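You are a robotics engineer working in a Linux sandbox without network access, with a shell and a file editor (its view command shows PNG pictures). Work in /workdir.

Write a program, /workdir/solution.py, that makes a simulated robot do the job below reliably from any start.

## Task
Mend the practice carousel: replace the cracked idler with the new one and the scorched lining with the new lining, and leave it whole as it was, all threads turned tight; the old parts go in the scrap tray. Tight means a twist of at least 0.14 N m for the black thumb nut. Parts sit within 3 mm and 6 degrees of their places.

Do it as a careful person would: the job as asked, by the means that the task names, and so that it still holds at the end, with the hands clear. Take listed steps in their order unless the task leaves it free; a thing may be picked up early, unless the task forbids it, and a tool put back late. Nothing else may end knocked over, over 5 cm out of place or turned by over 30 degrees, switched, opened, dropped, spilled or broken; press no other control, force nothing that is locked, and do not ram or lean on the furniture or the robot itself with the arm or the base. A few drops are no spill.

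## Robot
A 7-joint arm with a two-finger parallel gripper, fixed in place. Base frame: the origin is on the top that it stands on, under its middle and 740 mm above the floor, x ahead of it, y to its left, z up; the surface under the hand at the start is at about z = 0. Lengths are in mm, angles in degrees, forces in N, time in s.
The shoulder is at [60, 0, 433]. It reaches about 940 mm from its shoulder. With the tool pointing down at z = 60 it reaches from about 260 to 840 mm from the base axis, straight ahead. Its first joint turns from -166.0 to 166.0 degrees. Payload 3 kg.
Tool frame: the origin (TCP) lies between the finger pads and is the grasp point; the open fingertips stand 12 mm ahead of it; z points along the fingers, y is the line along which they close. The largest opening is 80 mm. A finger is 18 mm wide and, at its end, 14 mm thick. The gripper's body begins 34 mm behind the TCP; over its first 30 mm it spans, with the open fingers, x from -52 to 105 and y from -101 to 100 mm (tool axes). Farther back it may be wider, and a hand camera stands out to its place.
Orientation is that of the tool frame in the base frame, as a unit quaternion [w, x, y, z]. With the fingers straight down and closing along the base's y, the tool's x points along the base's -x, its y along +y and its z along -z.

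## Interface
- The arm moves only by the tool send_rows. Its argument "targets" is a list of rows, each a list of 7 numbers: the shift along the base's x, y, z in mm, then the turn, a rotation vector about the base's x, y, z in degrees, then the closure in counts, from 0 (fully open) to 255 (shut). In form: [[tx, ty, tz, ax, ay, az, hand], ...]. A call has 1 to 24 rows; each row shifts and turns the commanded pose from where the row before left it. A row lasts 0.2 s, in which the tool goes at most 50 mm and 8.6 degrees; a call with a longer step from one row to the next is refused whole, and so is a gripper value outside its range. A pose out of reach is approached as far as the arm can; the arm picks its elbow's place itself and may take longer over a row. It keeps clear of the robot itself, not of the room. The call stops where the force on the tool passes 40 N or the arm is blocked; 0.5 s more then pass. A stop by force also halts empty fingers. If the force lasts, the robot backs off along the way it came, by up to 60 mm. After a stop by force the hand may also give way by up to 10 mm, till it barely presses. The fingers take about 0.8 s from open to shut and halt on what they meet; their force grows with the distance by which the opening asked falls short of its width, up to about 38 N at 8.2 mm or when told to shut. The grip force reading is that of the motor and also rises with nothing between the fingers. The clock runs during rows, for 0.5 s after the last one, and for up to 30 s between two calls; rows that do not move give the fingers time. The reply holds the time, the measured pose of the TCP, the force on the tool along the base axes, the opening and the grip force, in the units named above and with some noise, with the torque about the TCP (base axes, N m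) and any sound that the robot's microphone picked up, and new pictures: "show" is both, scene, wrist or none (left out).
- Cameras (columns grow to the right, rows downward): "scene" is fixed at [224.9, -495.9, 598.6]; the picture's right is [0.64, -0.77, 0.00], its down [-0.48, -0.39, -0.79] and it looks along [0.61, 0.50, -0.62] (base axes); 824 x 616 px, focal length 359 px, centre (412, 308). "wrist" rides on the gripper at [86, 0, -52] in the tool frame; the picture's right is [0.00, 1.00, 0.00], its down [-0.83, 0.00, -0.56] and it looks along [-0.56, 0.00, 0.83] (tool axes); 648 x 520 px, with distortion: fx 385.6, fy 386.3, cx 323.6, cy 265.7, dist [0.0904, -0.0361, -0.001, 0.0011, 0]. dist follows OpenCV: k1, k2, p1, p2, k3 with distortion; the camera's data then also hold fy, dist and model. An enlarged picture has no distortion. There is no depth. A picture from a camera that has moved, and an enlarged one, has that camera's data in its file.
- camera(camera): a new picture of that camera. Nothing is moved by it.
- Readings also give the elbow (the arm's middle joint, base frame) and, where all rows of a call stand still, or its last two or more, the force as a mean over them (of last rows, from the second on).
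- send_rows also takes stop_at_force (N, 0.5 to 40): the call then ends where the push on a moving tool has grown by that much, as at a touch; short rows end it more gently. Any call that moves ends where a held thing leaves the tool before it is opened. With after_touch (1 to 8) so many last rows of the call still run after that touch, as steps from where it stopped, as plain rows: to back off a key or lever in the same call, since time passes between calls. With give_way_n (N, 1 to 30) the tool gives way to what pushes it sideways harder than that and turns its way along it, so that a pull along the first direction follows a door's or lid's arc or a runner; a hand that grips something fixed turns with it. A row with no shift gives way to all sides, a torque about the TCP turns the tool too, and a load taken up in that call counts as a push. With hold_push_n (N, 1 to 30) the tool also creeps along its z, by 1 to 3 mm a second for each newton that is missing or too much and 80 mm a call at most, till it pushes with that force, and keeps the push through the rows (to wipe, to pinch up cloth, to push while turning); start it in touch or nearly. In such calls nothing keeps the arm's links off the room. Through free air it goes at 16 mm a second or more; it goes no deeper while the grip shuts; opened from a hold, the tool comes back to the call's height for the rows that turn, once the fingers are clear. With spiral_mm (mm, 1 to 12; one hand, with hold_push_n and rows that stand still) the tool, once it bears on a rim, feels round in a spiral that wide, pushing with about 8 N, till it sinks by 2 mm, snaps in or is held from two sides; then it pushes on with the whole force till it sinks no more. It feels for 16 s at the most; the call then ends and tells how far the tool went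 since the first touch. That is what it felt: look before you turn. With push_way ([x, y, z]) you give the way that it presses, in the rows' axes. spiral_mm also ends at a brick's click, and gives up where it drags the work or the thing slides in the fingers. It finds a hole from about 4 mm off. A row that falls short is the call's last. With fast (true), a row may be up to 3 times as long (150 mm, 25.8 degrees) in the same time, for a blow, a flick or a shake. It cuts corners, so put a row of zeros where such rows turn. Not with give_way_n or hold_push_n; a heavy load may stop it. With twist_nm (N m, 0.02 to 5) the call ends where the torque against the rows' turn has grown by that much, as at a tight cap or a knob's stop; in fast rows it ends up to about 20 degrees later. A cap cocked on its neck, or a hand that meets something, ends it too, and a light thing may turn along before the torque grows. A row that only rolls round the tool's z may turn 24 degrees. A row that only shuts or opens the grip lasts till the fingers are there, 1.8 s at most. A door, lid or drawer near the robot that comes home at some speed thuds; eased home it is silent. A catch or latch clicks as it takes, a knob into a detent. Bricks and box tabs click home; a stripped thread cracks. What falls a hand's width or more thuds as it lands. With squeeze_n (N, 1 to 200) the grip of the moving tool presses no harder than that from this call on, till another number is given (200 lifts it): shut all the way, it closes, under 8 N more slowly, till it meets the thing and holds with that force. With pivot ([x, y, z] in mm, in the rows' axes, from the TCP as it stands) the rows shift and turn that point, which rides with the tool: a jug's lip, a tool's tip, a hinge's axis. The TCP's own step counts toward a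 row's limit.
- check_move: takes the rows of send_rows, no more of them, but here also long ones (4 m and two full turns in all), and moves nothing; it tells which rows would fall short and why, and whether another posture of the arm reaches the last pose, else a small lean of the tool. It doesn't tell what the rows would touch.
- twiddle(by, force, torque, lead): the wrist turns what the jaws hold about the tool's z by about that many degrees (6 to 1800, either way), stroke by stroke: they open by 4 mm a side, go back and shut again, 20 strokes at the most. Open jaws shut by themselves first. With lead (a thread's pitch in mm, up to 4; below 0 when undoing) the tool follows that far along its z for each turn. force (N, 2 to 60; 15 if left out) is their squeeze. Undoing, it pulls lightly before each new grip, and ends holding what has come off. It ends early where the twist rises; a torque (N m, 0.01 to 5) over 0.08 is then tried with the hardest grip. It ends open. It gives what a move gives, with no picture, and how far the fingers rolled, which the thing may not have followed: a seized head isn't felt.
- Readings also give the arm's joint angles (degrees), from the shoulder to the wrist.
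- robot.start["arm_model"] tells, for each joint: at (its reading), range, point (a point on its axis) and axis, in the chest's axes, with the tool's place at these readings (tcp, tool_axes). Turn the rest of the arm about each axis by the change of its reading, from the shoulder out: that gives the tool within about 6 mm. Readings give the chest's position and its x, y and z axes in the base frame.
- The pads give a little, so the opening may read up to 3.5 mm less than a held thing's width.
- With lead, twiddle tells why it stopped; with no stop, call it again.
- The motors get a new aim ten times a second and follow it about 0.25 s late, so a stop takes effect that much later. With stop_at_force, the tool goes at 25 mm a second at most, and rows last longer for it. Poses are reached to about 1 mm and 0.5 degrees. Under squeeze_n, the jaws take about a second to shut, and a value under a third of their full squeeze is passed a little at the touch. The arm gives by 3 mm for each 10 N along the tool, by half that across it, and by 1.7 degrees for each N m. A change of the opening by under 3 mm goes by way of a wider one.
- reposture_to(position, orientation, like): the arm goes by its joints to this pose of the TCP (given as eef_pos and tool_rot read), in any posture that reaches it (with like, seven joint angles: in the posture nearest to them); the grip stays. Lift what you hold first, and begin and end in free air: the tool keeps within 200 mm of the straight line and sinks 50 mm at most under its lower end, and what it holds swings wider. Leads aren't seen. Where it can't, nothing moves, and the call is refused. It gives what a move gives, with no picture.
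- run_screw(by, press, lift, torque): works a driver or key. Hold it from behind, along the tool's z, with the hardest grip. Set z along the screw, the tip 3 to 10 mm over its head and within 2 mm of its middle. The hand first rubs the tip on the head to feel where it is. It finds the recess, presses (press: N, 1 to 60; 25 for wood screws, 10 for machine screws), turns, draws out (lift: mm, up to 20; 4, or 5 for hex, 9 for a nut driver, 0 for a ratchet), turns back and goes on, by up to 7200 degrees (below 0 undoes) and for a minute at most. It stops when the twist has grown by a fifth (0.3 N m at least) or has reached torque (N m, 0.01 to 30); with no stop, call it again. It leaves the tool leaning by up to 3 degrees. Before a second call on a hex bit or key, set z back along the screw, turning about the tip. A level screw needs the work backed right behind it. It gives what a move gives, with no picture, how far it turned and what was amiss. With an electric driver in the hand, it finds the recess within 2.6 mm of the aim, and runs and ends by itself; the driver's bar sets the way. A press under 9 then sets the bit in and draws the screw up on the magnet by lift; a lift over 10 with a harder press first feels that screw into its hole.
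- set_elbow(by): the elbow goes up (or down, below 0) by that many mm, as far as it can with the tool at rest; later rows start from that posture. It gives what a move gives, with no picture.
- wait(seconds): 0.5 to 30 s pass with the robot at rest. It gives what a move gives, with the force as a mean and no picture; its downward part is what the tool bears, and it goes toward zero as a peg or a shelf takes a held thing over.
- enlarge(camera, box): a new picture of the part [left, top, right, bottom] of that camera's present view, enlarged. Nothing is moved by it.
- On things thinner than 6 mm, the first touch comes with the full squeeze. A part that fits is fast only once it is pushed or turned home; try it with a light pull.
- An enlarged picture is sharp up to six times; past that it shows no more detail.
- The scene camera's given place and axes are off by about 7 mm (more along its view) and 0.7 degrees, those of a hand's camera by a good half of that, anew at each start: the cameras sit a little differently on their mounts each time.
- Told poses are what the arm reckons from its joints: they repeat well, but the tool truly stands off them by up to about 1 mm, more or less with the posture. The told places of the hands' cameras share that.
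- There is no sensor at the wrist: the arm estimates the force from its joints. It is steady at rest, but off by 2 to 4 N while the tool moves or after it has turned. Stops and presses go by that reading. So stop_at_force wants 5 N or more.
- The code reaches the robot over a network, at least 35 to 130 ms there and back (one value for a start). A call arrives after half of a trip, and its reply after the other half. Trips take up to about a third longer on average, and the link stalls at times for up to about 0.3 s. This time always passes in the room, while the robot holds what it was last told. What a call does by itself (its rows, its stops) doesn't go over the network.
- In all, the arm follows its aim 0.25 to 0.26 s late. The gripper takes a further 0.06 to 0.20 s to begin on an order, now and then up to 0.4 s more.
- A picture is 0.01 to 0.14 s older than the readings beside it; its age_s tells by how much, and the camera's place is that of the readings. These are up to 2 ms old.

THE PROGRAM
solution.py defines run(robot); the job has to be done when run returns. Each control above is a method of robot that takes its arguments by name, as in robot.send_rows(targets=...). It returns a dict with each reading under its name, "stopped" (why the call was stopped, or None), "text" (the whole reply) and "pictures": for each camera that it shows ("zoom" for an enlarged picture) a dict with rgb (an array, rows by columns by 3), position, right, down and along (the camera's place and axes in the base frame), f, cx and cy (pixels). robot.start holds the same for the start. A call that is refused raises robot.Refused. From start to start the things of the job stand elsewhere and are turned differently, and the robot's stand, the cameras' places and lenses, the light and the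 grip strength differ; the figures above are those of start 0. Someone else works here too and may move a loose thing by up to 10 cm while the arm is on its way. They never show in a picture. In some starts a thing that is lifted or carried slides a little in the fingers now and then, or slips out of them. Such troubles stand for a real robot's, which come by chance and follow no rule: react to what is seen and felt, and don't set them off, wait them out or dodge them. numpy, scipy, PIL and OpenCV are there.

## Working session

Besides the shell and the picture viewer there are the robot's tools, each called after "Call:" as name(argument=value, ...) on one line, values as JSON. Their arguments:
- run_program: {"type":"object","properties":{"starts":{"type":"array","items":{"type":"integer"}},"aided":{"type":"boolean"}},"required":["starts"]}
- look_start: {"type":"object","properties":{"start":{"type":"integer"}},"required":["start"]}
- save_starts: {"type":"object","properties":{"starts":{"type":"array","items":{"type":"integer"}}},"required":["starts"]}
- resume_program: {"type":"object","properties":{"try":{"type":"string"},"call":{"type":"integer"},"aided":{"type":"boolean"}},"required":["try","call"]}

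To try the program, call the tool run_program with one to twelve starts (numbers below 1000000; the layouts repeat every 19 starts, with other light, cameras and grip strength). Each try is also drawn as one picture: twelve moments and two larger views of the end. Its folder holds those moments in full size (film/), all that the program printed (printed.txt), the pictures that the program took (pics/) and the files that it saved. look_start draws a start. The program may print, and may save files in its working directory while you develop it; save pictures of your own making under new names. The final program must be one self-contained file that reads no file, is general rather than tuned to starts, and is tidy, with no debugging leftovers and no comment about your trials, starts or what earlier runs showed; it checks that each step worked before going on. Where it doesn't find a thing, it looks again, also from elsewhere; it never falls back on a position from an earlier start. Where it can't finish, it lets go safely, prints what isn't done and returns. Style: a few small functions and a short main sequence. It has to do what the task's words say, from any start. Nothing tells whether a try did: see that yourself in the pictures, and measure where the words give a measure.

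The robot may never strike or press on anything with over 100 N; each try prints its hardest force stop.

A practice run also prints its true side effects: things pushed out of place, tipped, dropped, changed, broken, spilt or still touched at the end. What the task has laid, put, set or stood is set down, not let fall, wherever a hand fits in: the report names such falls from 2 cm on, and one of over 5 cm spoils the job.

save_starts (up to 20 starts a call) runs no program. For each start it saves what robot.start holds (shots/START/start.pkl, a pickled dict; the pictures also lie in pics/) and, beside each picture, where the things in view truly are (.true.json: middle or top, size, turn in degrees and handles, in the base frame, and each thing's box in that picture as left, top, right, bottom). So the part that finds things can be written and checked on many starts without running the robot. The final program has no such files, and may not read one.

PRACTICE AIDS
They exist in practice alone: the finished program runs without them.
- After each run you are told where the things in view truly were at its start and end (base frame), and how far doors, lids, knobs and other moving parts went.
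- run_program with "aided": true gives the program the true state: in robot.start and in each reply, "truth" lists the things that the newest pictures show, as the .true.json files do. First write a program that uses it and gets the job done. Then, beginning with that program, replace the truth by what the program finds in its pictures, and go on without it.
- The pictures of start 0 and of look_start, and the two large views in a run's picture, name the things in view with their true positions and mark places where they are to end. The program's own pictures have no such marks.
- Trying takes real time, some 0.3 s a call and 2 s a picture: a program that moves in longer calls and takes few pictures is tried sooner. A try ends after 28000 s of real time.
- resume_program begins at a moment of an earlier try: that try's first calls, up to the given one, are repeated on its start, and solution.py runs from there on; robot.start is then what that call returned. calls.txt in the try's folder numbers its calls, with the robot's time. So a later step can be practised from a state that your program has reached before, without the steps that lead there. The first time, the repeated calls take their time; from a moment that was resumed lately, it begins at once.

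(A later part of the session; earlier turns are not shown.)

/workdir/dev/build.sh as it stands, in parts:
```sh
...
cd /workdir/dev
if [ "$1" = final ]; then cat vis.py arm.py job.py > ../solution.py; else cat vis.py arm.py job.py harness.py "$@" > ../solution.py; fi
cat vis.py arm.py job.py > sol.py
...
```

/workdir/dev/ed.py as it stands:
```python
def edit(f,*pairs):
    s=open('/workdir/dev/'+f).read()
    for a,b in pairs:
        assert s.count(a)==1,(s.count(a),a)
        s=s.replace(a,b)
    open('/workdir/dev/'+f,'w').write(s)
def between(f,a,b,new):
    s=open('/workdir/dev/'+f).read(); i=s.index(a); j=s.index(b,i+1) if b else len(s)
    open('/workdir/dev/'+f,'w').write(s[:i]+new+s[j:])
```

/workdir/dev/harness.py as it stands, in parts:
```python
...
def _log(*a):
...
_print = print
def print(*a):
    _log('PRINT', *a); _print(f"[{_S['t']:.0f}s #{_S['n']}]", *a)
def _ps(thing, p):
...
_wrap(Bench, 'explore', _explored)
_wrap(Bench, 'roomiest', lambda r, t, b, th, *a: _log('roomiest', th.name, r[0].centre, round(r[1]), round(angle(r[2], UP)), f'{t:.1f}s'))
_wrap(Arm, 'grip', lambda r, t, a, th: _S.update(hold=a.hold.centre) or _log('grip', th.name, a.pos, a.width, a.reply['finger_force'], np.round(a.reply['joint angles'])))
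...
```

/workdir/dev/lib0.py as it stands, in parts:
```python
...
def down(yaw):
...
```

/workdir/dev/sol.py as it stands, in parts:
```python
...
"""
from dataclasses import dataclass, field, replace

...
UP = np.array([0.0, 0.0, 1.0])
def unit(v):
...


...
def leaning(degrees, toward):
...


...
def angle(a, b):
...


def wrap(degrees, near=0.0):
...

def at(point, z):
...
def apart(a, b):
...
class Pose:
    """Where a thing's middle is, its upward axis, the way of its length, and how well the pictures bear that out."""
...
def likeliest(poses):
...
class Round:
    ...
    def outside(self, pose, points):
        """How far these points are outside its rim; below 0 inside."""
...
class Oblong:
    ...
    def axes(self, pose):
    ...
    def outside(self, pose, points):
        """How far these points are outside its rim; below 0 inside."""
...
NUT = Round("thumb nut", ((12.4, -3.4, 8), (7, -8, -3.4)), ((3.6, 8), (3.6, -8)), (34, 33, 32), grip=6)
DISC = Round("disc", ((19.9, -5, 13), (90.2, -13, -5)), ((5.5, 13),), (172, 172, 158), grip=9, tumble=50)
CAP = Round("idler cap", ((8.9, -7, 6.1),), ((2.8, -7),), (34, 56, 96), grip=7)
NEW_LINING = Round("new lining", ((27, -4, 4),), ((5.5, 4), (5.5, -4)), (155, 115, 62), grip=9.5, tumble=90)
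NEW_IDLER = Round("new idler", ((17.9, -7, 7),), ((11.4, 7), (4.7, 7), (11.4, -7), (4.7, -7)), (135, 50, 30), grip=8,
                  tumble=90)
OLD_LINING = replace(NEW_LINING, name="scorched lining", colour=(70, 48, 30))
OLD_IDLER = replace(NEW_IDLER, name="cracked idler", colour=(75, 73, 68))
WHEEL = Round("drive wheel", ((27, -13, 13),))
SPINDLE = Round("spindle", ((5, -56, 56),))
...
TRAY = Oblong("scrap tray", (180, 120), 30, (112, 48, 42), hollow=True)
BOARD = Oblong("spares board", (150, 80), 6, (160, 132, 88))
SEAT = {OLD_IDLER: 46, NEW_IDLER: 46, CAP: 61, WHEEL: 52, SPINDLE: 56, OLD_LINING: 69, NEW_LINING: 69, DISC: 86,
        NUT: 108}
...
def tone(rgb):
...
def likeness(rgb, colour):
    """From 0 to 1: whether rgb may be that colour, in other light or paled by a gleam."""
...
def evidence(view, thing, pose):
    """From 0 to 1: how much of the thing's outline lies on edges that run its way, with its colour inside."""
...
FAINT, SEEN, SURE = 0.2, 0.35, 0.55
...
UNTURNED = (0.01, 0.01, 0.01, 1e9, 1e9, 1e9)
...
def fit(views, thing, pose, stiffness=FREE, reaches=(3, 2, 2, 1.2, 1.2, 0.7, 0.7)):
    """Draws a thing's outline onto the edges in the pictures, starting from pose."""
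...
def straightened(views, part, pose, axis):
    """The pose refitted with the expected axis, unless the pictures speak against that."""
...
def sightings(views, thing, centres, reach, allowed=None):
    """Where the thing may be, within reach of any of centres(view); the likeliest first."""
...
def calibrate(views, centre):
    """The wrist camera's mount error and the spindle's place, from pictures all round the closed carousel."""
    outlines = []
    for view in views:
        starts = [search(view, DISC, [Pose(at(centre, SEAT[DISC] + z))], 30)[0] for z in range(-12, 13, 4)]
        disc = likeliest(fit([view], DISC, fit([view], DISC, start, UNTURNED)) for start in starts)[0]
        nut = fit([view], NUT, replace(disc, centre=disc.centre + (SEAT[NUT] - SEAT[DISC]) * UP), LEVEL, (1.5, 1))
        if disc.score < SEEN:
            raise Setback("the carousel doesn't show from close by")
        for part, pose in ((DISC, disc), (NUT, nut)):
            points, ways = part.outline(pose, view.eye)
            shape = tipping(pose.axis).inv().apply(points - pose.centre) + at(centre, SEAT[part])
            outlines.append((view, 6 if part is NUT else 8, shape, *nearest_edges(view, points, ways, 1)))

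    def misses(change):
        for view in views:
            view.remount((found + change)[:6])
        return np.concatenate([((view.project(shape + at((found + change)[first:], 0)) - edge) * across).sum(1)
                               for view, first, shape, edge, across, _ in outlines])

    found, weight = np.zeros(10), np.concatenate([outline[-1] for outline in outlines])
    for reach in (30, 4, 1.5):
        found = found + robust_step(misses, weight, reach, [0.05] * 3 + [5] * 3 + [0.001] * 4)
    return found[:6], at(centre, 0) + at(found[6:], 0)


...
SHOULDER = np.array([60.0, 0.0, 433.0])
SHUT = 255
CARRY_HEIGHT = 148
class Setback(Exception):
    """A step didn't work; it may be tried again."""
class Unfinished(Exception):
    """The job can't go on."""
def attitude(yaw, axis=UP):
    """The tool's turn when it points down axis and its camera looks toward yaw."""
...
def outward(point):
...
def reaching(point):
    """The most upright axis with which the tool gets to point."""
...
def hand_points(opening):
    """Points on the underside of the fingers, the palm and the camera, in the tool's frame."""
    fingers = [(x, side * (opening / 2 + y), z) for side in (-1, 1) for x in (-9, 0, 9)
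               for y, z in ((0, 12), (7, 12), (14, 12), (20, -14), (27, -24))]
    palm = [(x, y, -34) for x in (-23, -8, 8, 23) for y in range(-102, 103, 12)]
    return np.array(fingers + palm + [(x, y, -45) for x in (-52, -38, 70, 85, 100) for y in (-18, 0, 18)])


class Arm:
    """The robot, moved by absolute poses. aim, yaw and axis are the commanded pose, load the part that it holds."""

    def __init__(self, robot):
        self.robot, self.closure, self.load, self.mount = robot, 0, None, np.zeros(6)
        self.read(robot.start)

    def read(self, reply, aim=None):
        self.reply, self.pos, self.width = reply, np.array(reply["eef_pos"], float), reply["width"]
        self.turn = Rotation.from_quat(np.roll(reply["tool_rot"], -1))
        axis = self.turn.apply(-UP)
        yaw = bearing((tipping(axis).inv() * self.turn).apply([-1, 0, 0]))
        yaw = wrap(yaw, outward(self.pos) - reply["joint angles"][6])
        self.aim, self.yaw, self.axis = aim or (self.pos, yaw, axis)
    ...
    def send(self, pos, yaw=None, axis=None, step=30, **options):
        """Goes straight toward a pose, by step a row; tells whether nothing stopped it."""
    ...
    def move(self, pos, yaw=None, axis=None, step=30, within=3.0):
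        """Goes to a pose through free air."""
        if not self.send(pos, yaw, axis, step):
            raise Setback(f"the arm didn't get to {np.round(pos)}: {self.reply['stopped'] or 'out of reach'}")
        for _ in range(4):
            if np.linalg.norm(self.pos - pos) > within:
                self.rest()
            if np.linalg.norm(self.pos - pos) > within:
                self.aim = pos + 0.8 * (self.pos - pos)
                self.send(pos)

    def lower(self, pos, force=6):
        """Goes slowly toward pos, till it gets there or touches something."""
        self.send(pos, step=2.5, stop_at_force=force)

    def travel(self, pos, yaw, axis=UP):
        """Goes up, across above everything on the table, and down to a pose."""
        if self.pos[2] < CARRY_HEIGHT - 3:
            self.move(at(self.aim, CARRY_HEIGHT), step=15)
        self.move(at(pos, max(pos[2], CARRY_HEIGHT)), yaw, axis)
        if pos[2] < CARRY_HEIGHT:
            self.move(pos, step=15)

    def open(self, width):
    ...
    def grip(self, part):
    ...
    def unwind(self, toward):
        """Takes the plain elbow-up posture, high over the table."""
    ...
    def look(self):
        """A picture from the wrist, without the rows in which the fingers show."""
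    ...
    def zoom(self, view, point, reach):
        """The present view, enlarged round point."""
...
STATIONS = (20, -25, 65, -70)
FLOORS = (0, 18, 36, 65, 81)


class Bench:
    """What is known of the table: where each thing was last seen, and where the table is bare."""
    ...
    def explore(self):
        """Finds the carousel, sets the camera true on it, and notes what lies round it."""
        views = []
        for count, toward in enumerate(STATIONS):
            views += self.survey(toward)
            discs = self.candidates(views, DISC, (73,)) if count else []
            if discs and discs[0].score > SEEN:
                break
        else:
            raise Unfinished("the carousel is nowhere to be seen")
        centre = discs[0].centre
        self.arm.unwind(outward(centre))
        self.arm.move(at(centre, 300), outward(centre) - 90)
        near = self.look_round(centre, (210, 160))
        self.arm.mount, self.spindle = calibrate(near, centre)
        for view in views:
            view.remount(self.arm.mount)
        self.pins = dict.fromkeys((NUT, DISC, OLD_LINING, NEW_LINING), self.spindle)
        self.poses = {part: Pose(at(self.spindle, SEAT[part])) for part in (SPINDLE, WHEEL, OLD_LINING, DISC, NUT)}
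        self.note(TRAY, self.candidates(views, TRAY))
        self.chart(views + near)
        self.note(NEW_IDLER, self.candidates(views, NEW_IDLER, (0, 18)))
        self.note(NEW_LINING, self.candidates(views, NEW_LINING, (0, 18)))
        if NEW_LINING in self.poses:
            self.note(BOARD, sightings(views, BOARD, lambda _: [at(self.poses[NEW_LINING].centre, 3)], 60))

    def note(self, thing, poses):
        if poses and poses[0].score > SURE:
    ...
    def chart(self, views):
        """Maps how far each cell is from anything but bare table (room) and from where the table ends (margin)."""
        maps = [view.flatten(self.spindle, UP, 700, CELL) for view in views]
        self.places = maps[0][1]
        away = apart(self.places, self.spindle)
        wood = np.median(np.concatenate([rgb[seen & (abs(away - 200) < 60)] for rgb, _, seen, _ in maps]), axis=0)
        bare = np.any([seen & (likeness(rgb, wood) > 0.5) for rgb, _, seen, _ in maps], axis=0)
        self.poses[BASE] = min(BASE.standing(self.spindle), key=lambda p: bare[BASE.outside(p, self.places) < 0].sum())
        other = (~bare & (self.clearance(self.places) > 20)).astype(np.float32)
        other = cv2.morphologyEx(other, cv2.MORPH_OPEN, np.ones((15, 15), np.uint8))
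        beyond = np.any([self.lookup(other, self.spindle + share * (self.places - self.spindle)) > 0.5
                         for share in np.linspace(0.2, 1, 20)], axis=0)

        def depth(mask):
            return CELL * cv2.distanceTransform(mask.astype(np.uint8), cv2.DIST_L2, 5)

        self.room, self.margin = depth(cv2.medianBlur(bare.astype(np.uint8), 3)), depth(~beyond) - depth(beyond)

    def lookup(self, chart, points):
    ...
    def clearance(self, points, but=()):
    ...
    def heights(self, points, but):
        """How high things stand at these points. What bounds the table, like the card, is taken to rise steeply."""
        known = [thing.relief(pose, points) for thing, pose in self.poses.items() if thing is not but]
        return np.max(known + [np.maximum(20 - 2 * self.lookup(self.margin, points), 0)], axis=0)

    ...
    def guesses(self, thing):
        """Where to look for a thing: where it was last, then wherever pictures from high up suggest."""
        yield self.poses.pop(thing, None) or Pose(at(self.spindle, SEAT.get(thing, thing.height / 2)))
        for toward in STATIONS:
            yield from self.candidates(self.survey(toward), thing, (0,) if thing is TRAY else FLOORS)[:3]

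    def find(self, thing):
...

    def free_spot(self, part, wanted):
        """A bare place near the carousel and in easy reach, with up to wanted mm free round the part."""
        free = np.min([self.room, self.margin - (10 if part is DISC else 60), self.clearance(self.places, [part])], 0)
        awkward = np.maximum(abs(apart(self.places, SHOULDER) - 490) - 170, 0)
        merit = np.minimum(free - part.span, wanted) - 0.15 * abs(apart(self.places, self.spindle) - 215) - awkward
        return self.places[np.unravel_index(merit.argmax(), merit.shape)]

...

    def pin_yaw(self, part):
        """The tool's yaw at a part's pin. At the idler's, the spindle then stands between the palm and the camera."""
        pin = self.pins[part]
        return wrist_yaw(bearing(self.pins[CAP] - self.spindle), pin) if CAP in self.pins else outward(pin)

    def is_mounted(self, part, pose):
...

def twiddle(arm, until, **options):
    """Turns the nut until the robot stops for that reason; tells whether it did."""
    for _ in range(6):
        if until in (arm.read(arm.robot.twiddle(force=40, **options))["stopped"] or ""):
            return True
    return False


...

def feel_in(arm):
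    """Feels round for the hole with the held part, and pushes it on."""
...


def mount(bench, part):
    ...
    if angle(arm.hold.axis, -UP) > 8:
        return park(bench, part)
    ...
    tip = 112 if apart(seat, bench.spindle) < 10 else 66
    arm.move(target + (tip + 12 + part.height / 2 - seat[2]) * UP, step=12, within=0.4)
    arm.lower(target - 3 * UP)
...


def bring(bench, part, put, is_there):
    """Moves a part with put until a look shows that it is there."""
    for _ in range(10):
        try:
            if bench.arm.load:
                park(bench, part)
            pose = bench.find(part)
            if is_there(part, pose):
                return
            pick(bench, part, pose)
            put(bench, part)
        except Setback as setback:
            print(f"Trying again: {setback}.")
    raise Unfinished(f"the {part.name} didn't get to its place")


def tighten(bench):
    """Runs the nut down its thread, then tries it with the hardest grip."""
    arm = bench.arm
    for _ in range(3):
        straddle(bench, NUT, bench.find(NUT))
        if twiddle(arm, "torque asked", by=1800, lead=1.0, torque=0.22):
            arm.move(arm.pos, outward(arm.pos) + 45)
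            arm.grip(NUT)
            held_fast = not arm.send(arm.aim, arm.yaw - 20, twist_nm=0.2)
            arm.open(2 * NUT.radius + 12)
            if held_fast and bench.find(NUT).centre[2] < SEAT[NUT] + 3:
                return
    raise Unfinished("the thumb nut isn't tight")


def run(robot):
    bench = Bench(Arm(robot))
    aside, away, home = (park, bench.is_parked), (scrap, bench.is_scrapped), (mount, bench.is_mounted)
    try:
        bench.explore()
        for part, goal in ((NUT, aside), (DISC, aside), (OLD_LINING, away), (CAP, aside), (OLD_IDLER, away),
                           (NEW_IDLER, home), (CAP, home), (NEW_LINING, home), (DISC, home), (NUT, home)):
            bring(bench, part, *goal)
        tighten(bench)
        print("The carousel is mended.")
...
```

View /workdir/v/a.png

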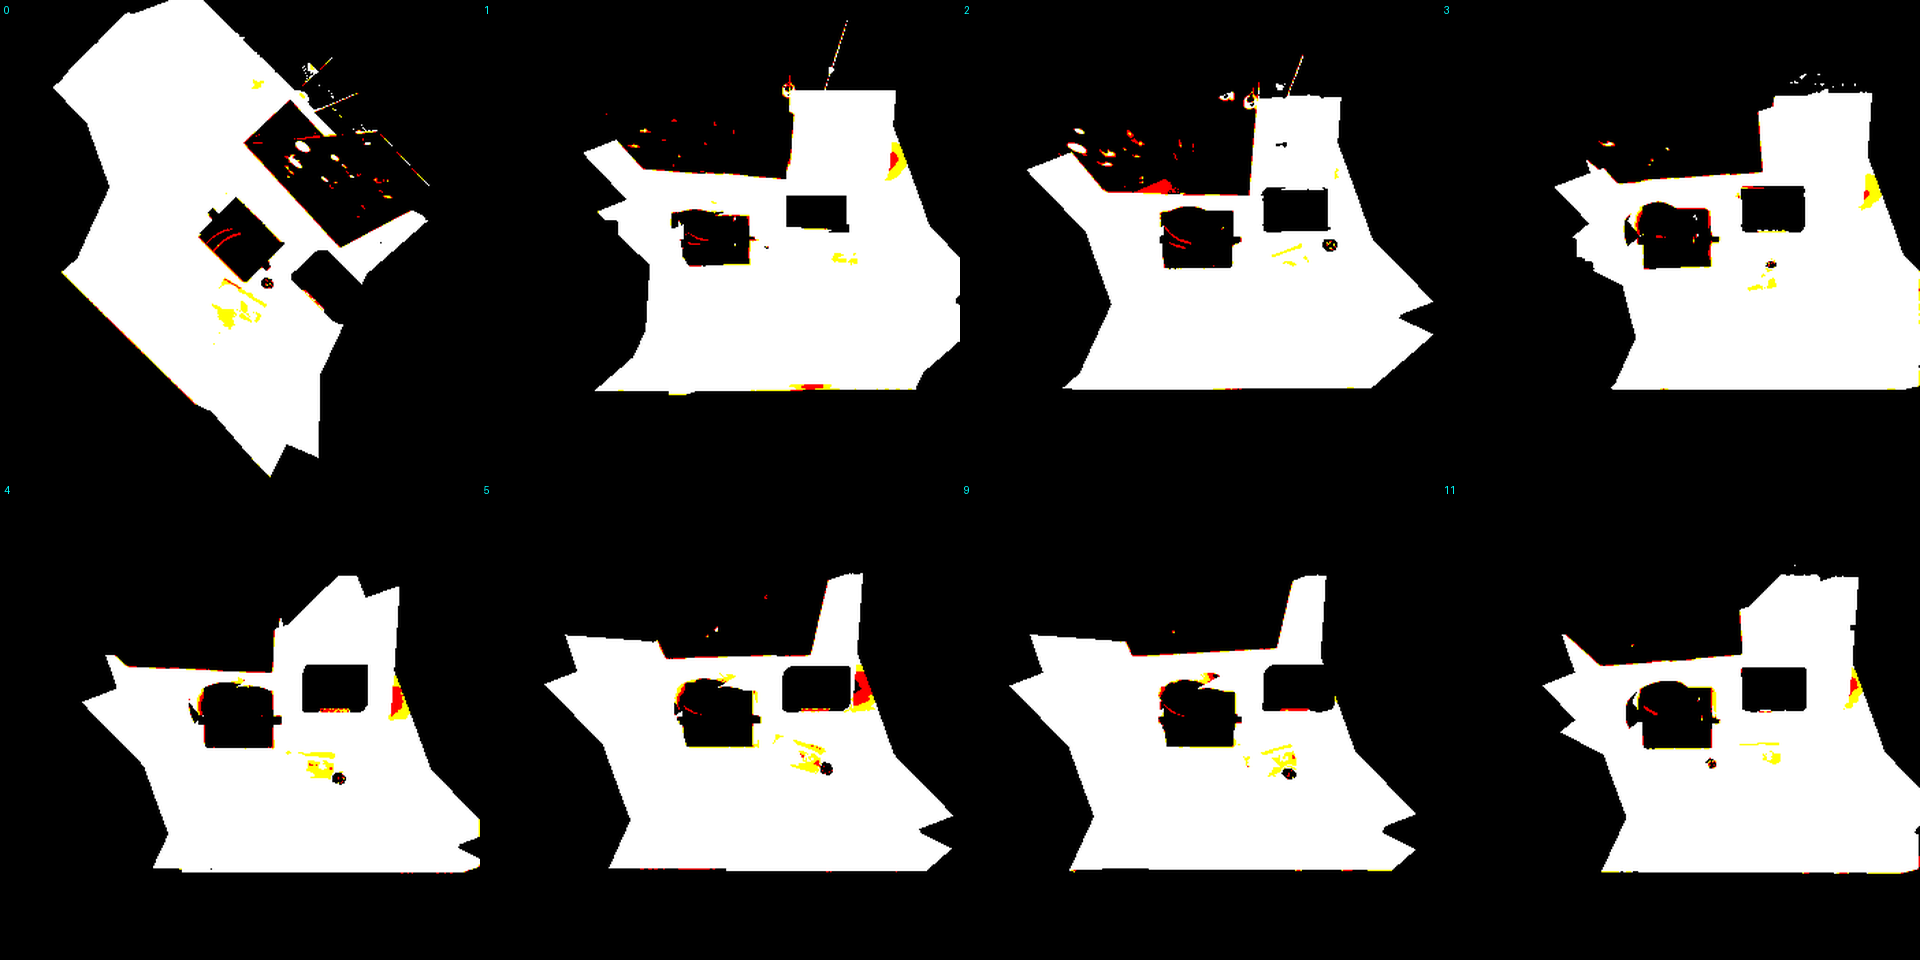

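```bash
cd /workdir/dev && python3 - <<'E'
from ed import *
edit('vis.py',("""        disc = likeliest(fit([view], DISC, fit([view], DISC, start, UNTURNED)) for start in starts)[0]
""","""        starts = [fit([view], DISC, start, UNTURNED, (30, 20, 14, 9, 6, 4)) for start in starts]
        disc = likeliest(fit([view], DISC, start) for start in starts)[0]
"""))
edit('arm.py',
("""    return np.array(fingers + palm + [(x, y, -45) for x in (-52, -38, 70, 85, 100) for y in (-18, 0, 18)])
""","""    wrist = [(x, y, z) for y in (-18, 0, 18)
             for x, z in ((-52, -45), (-38, -45), (70, -45), (85, -45), (100, -45), (-55, -90), (-55, -140))]
    return np.array(fingers + palm + wrist)
"""),
('''"""Points on the underside of the fingers, the palm and the camera, in the tool's frame."""''',
 '''"""Points on the underside of the fingers, the palm and the wrist with its camera, in the tool's frame."""'''),
('''    """The robot, moved by absolute poses. aim, yaw and axis are the commanded pose, load the part that it holds."""
''','''    """The robot, moved by absolute poses.

    aim, yaw and axis are the commanded pose; load is the part in the fingers and hold its pose in the tool's frame.
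    """
'''),
("""self.robot, self.closure, self.load, self.mount = robot, 0, None, np.zeros(6)""",
 """self.robot, self.closure, self.load, self.hold, self.mount = robot, 0, None, None, np.zeros(6)"""),
('''        """Goes to a pose through free air."""
        if not self.send(pos, yaw, axis, step):
''','''        """Goes to a pose through free air; warily where it sinks among the things on the table."""
        sinking = pos[2] < min(self.aim[2], CARRY_HEIGHT) - 1
        if not self.send(pos, yaw, axis, **(dict(step=5, stop_at_force=12) if sinking else dict(step=step))):
'''),
("""    def lower(self, pos, force=6):""","""    def lower(self, pos):"""),
("""step=2.5, stop_at_force=force)""","""step=2, stop_at_force=6)"""),
('''    def travel(self, pos, yaw, axis=UP):
        """Goes up, across above everything on the table, and down to a pose."""
        if self.pos[2] < CARRY_HEIGHT - 3:
            self.move(at(self.aim, CARRY_HEIGHT), step=15)
        self.move(at(pos, max(pos[2], CARRY_HEIGHT)), yaw, axis)
        if pos[2] < CARRY_HEIGHT:
            self.move(pos, step=15)
''','''    def rise(self):
        if self.pos[2] < CARRY_HEIGHT - 3:
            self.move(at(self.aim, CARRY_HEIGHT), step=15)

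    def travel(self, pos, yaw, axis=UP):
        """Goes up, across above everything on the table, and down to a pose."""
        self.rise()
        if abs(self.reply["joint angles"][2]) > 75:
            self.unwind(outward(pos))
        self.move(at(pos, max(pos[2], CARRY_HEIGHT)), yaw, axis)
        if pos[2] < CARRY_HEIGHT:
            self.move(pos)
'''),
)
edit('job.py',
("""        self.poses = {part: Pose(at(self.spindle, SEAT[part])) for part in (SPINDLE, WHEEL, OLD_LINING, DISC, NUT)}
""","""        self.poses = {part: Pose(at(self.spindle, SEAT[part])) for part in (SPINDLE, WHEEL, CAP, OLD_LINING, DISC, NUT)}
"""),
("""        bare = np.any([seen & (likeness(rgb, wood) > 0.5) for rgb, _, seen, _ in maps], axis=0)
""","""        bare = np.any([seen & (likeness(rgb, wood) > 0.5) & ((tone(rgb) - tone(wood)) @ [1, 0, -1] > -0.2)
                       for rgb, _, seen, _ in maps], axis=0)
"""),
("""        other = (~bare & (self.clearance(self.places) > 20)).astype(np.float32)
        other = cv2.morphologyEx(other, cv2.MORPH_OPEN, np.ones((15, 15), np.uint8))
""","""        other = np.any([seen for _, _, seen, _ in maps], axis=0) & ~bare & (self.clearance(self.places) > 20)
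        other = cv2.morphologyEx(other.astype(np.float32), cv2.MORPH_OPEN, np.ones((19, 19), np.uint8))
"""),
('''        """Where to look for a thing: where it was last, then wherever pictures from high up suggest."""
        yield self.poses.pop(thing, None) or Pose(at(self.spindle, SEAT.get(thing, thing.height / 2)))
        for toward in STATIONS:
''','''        """Where to look for a thing: where it was last or else under the hand, then as pictures from high up suggest."""
        first = self.poses.pop(thing, None) or Pose(at(self.arm.pos, thing.height / 2))
        yield first
        for toward in (outward(first.centre), *STATIONS):
'''),
)
between('job.py','    def free_spot(','    def pin_yaw(','''    def free_spots(self, part, wanted):
        """Bare places for a part, near the carousel and in easy reach, with up to wanted mm free round it."""
        free = np.min([self.room, self.margin - (10 if part is DISC else 50), self.clearance(self.places)], axis=0)
        awkward = np.maximum(abs(apart(self.places, SHOULDER) - 490) - 170, 0)
        merit = np.minimum(free - part.span, wanted) - 0.15 * abs(apart(self.places, self.spindle) - 215) - awkward
        best = np.argsort(-merit[::3, ::3], axis=None)[:1 if part is DISC else 20]
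        return self.places[::3, ::3].reshape(-1, 3)[best] + part.height / 2 * UP

    def roomiest(self, part, grasps):
        """Of these grasps, the one that costs least and keeps the hand farthest from other things."""
        hand = hand_points(2 * part.radius + 12)

        def trouble(grasp):
            points = grasp.centre + part.grip * grasp.axis + attitude(grasp.yaw, grasp.axis).apply(hand)
            return grasp.cost + 2 * np.exp(np.minimum(self.heights(points, part) - points[:, 2], 15) / 5).sum()

        return min(grasps, key=trouble)

''')
edit('job.py',("""        return np.max(known + [np.maximum(20 - 2 * self.lookup(self.margin, points), 0)], axis=0)""",
"""        return np.max(known + [20 - 2 * self.lookup(self.margin, points)], axis=0)"""))
between('job.py','def twiddle(','def feel_in(','''Grasp = namedtuple("Grasp", "centre yaw axis cost", defaults=(UP, 0))


def pitch(axis):
    """How far an axis, given in the tool's frame, leans toward the camera."""
    return wrap(np.degrees(np.arctan2(axis[0], -axis[2])), 45)


def grasps(pose):
    """Ways to hold a part. Those cost least that close square across it and let the hand set it upright."""
    toward, reach = outward(pose.centre), reaching(pose.centre)
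    for swing in range(-100, 191, 5):
        may_lean = abs(swing) >= 70 and angle(pose.axis, UP) > 60 and apart(pose.centre, SHOULDER) < 660
        for axis in [reach] + may_lean * [leaning(LEANS[0], toward + swing)]:
            held = attitude(toward + swing, axis).inv().apply(pose.axis)
            askew = 200 * max(abs(held[1]) - 0.04, 0) + 0.3 * abs(pitch(held) - np.clip(pitch(held), *LEANS))
            yield Grasp(pose.centre, toward + swing, axis, askew + 0.02 * abs(swing) + angle(reach, UP))


def twiddle(arm, until, **options):
    """Turns the nut until the robot stops for that reason; tells whether it did."""
    for _ in range(6):
        if until in (arm.read(arm.robot.twiddle(force=40, **options))["stopped"] or ""):
            return True
    return False


def straddle(bench, part, pose):
    """Brings the open fingers round a part, after a last look at it."""
    arm, mounted = bench.arm, bench.is_mounted(part, pose)
    _, yaw, axis, _ = Grasp(pose.centre, bench.pin_yaw(part)) if mounted else bench.roomiest(part, grasps(pose))
    arm.open(2 * part.radius + 12)
    arm.travel(pose.centre + (part.grip + 60) * axis, yaw, axis)
    view = arm.zoom(arm.look(), pose.centre, part.span + 10)
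    ray = unit(pose.centre - bench.close_view.eye)
    pose = likeliest(fit([bench.close_view, view], part, replace(pose, centre=pose.centre + depth * ray))
                     for depth in range(-8, 9, 2))[0]
    pose = straightened([bench.close_view, view], part, pose, UP)
    if evidence(view, part, pose) < FAINT:
        raise Setback(f"the {part.name} is no longer where it was")
    bench.poses[part] = pose
    arm.move(pose.centre + (part.height / 2 + 22) * axis, within=0.6)
    arm.lower(pose.centre + part.grip * axis)
    if arm.reply["stopped"]:
        arm.move(arm.pos + axis)
    if (arm.pos - pose.centre) @ axis > part.height / 2 + 9:
        raise Setback(f"something keeps the fingers from the {part.name}")
    return pose


def pick(bench, part, pose):
    arm = bench.arm
    pose = straddle(bench, part, pose)
    if part is CAP and CAP not in bench.pins:
        bench.pins.update(dict.fromkeys((CAP, OLD_IDLER, NEW_IDLER), pose.centre))
        bench.poses[OLD_IDLER] = Pose(at(pose.centre, SEAT[OLD_IDLER]))
    arm.hold = Pose(arm.turn.inv().apply(pose.centre - arm.pos), arm.turn.inv().apply(pose.axis))
    if part is NUT and bench.is_mounted(NUT, pose) and not twiddle(arm, "come off", by=-1800, lead=-1.0):
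        raise Setback("the thumb nut didn't come off")
    arm.grip(part)
    del bench.poses[part]
    arm.move(arm.aim + (50 if bench.is_mounted(part, pose) else 20) * UP, step=5)


def set_down(bench, part, options):
    """Lowers the held part at the roomiest of these grasps till it touches, and lets go."""
    arm, (centre, yaw, axis, _) = bench.arm, bench.roomiest(part, options)
    pos = centre - attitude(yaw, axis).apply(arm.hold.centre)
    arm.travel(pos + 20 * UP, yaw, axis)
    arm.lower(pos - 8 * UP)
    if arm.pos[2] > pos[2] + 16:
        bench.room = np.minimum(bench.room, apart(bench.places, centre))
        raise Setback(f"something is in the way of the {part.name}")
    bench.poses[part] = Pose(centre)
    arm.open(2 * part.radius + 10)


def park(bench, part):
    """Stands the held part on bare table, leaning the hand to right it if it is held askew."""
    lean = np.clip(pitch(bench.arm.hold.axis), *LEANS)
    spots = bench.free_spots(part, 55 + abs(lean))
    if abs(lean) > 5:
        options = [Grasp(spot, outward(spot) + 180 * (lean < 0), leaning(abs(lean), outward(spot))) for spot in spots]
    else:
        options = [grasp for spot in spots for grasp in grasps(Pose(spot))]
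    set_down(bench, part, options)


def scrap(bench, part):
    """Lays the held part in the tray, beside what is there."""
    tray = bench.find(TRAY)
    grid = np.stack(np.meshgrid(np.arange(-54, 55, 9), np.arange(-30, 31, 10)), -1).reshape(-1, 2)
    spots = at(tray.centre, 4 + part.height / 2) + grid @ TRAY.axes(tray)
    free = np.minimum(-TRAY.outside(tray, spots) - 5, bench.clearance(spots, [TRAY]))
    spots = spots[free >= min(part.radius + 5, free.max())]
    set_down(bench, part, [grasp for spot in spots for grasp in grasps(Pose(spot))])


''')
edit('job.py',("""step=12, within=0.4)""","""within=0.4)"""),
("""FLOORS = (0, 18, 36, 65, 81)
""","""FLOORS = (0, 18, 36, 65, 81)
LEANS = (-30, 55)
"""))
edit('vis.py',("from dataclasses","from collections import namedtuple\nfrom dataclasses"))
between('job.py','def bring(',None,'''def bring(bench, part, put, is_there):
    """Looks whether a part is where it should be. If not, it moves it there with put, for the next look to judge."""
    pose = bench.find(part)
    if is_there(part, pose):
        return True
    pick(bench, part, pose)
    put(bench, part)
    return False


def tighten(bench):
    """Sets the nut on and runs it down its thread; tells whether it then bears a firm twist and sits low."""
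    arm = bench.arm
    if not bring(bench, NUT, mount, bench.is_mounted):
        return False
    straddle(bench, NUT, bench.poses[NUT])
    if not twiddle(arm, "torque asked", by=1800, lead=1.0, torque=0.22):
        raise Setback("the thumb nut didn't draw tight")
    arm.move(arm.pos, outward(arm.pos) + 45)
    arm.grip(NUT)
    held_fast = not arm.send(arm.aim, arm.yaw - 20, twist_nm=0.2)
    arm.open(2 * NUT.radius + 12)
    return held_fast and bench.find(NUT).centre[2] < SEAT[NUT] + 3


def persist(bench, step, *details):
    """Repeats a step until it has worked. What a setback leaves in the hand is first put down."""
    for _ in range(14):
        try:
            if bench.arm.load:
                park(bench, bench.arm.load)
            if step(bench, *details):
                return
        except (Setback, bench.arm.robot.Refused) as setback:
            print(f"Trying again: {setback}.")
    raise Unfinished("it failed too often")


def withdraw(arm):
    """Lowers what is still held onto whatever is under it, lets go, and takes the hand clear."""
    with suppress(Setback):
        if arm.load:
            arm.lower(at(arm.aim, 10))
    if arm.closure == SHUT:
        arm.open(arm.width + 10)
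    arm.send(at(arm.aim, max(arm.aim[2], 250)), step=10)


def run(robot):
    bench = Bench(Arm(robot))
    aside, away, home = (park, bench.is_parked), (scrap, bench.is_scrapped), (mount, bench.is_mounted)
    steps = [("find the carousel", Bench.explore),
             ("take off the thumb nut", bring, NUT, *aside),
             ("take off the disc", bring, DISC, *aside),
             ("scrap the scorched lining", bring, OLD_LINING, *away),
             ("take off the idler cap", bring, CAP, *aside),
             ("scrap the cracked idler", bring, OLD_IDLER, *away),
             ("fit the new idler", bring, NEW_IDLER, *home),
             ("fit the idler cap", bring, CAP, *home),
             ("fit the new lining", bring, NEW_LINING, *home),
             ("fit the disc", bring, DISC, *home),
             ("fit and tighten the thumb nut", tighten)]
    try:
        while steps:
            persist(bench, *steps[0][1:])
            del steps[0]
        print("The carousel is mended.")
    except Unfinished as trouble:
        print(f"Stopped, as {trouble}. Not done: {'; '.join(step[0] for step in steps)}.")
    finally:
        withdraw(bench.arm)
''')
edit('job.py',("""            self.note(BOARD, sightings(views, BOARD, lambda _: [at(self.poses[NEW_LINING].centre, 3)], 60))
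""","""            self.note(BOARD, sightings(views, BOARD, lambda _: [at(self.poses[NEW_LINING].centre, 3)], 60))
        return True
"""))
edit('harness.py',("""_log('roomiest', th.name, r[0].centre, round(r[1]), round(angle(r[2], UP)), f'{t:.1f}s'))""","""_log('roomiest', th.name, r[0], round(r[1]), round(angle(r[2], UP)), f'{r[3]:.1f} {t:.1f}s'))"""),
("""_log('PRINT', *a); _print(f"[{_S['t']:.0f}s #{_S['n']}]", *a)""","""_log('PRINT', *a); _print(f"[{_S['t']:.0f}s #{_S['n']}]", *(x.replace('Trying again: ', '')[:900 if 'Traceback' in x or 'File' in x else 90] for x in a))"""))
E
./build.sh; python3 -m pyflakes sol.py; wc -l sol.py
```

```text
966 sol.py
python3.13: No module named pyflakes
```

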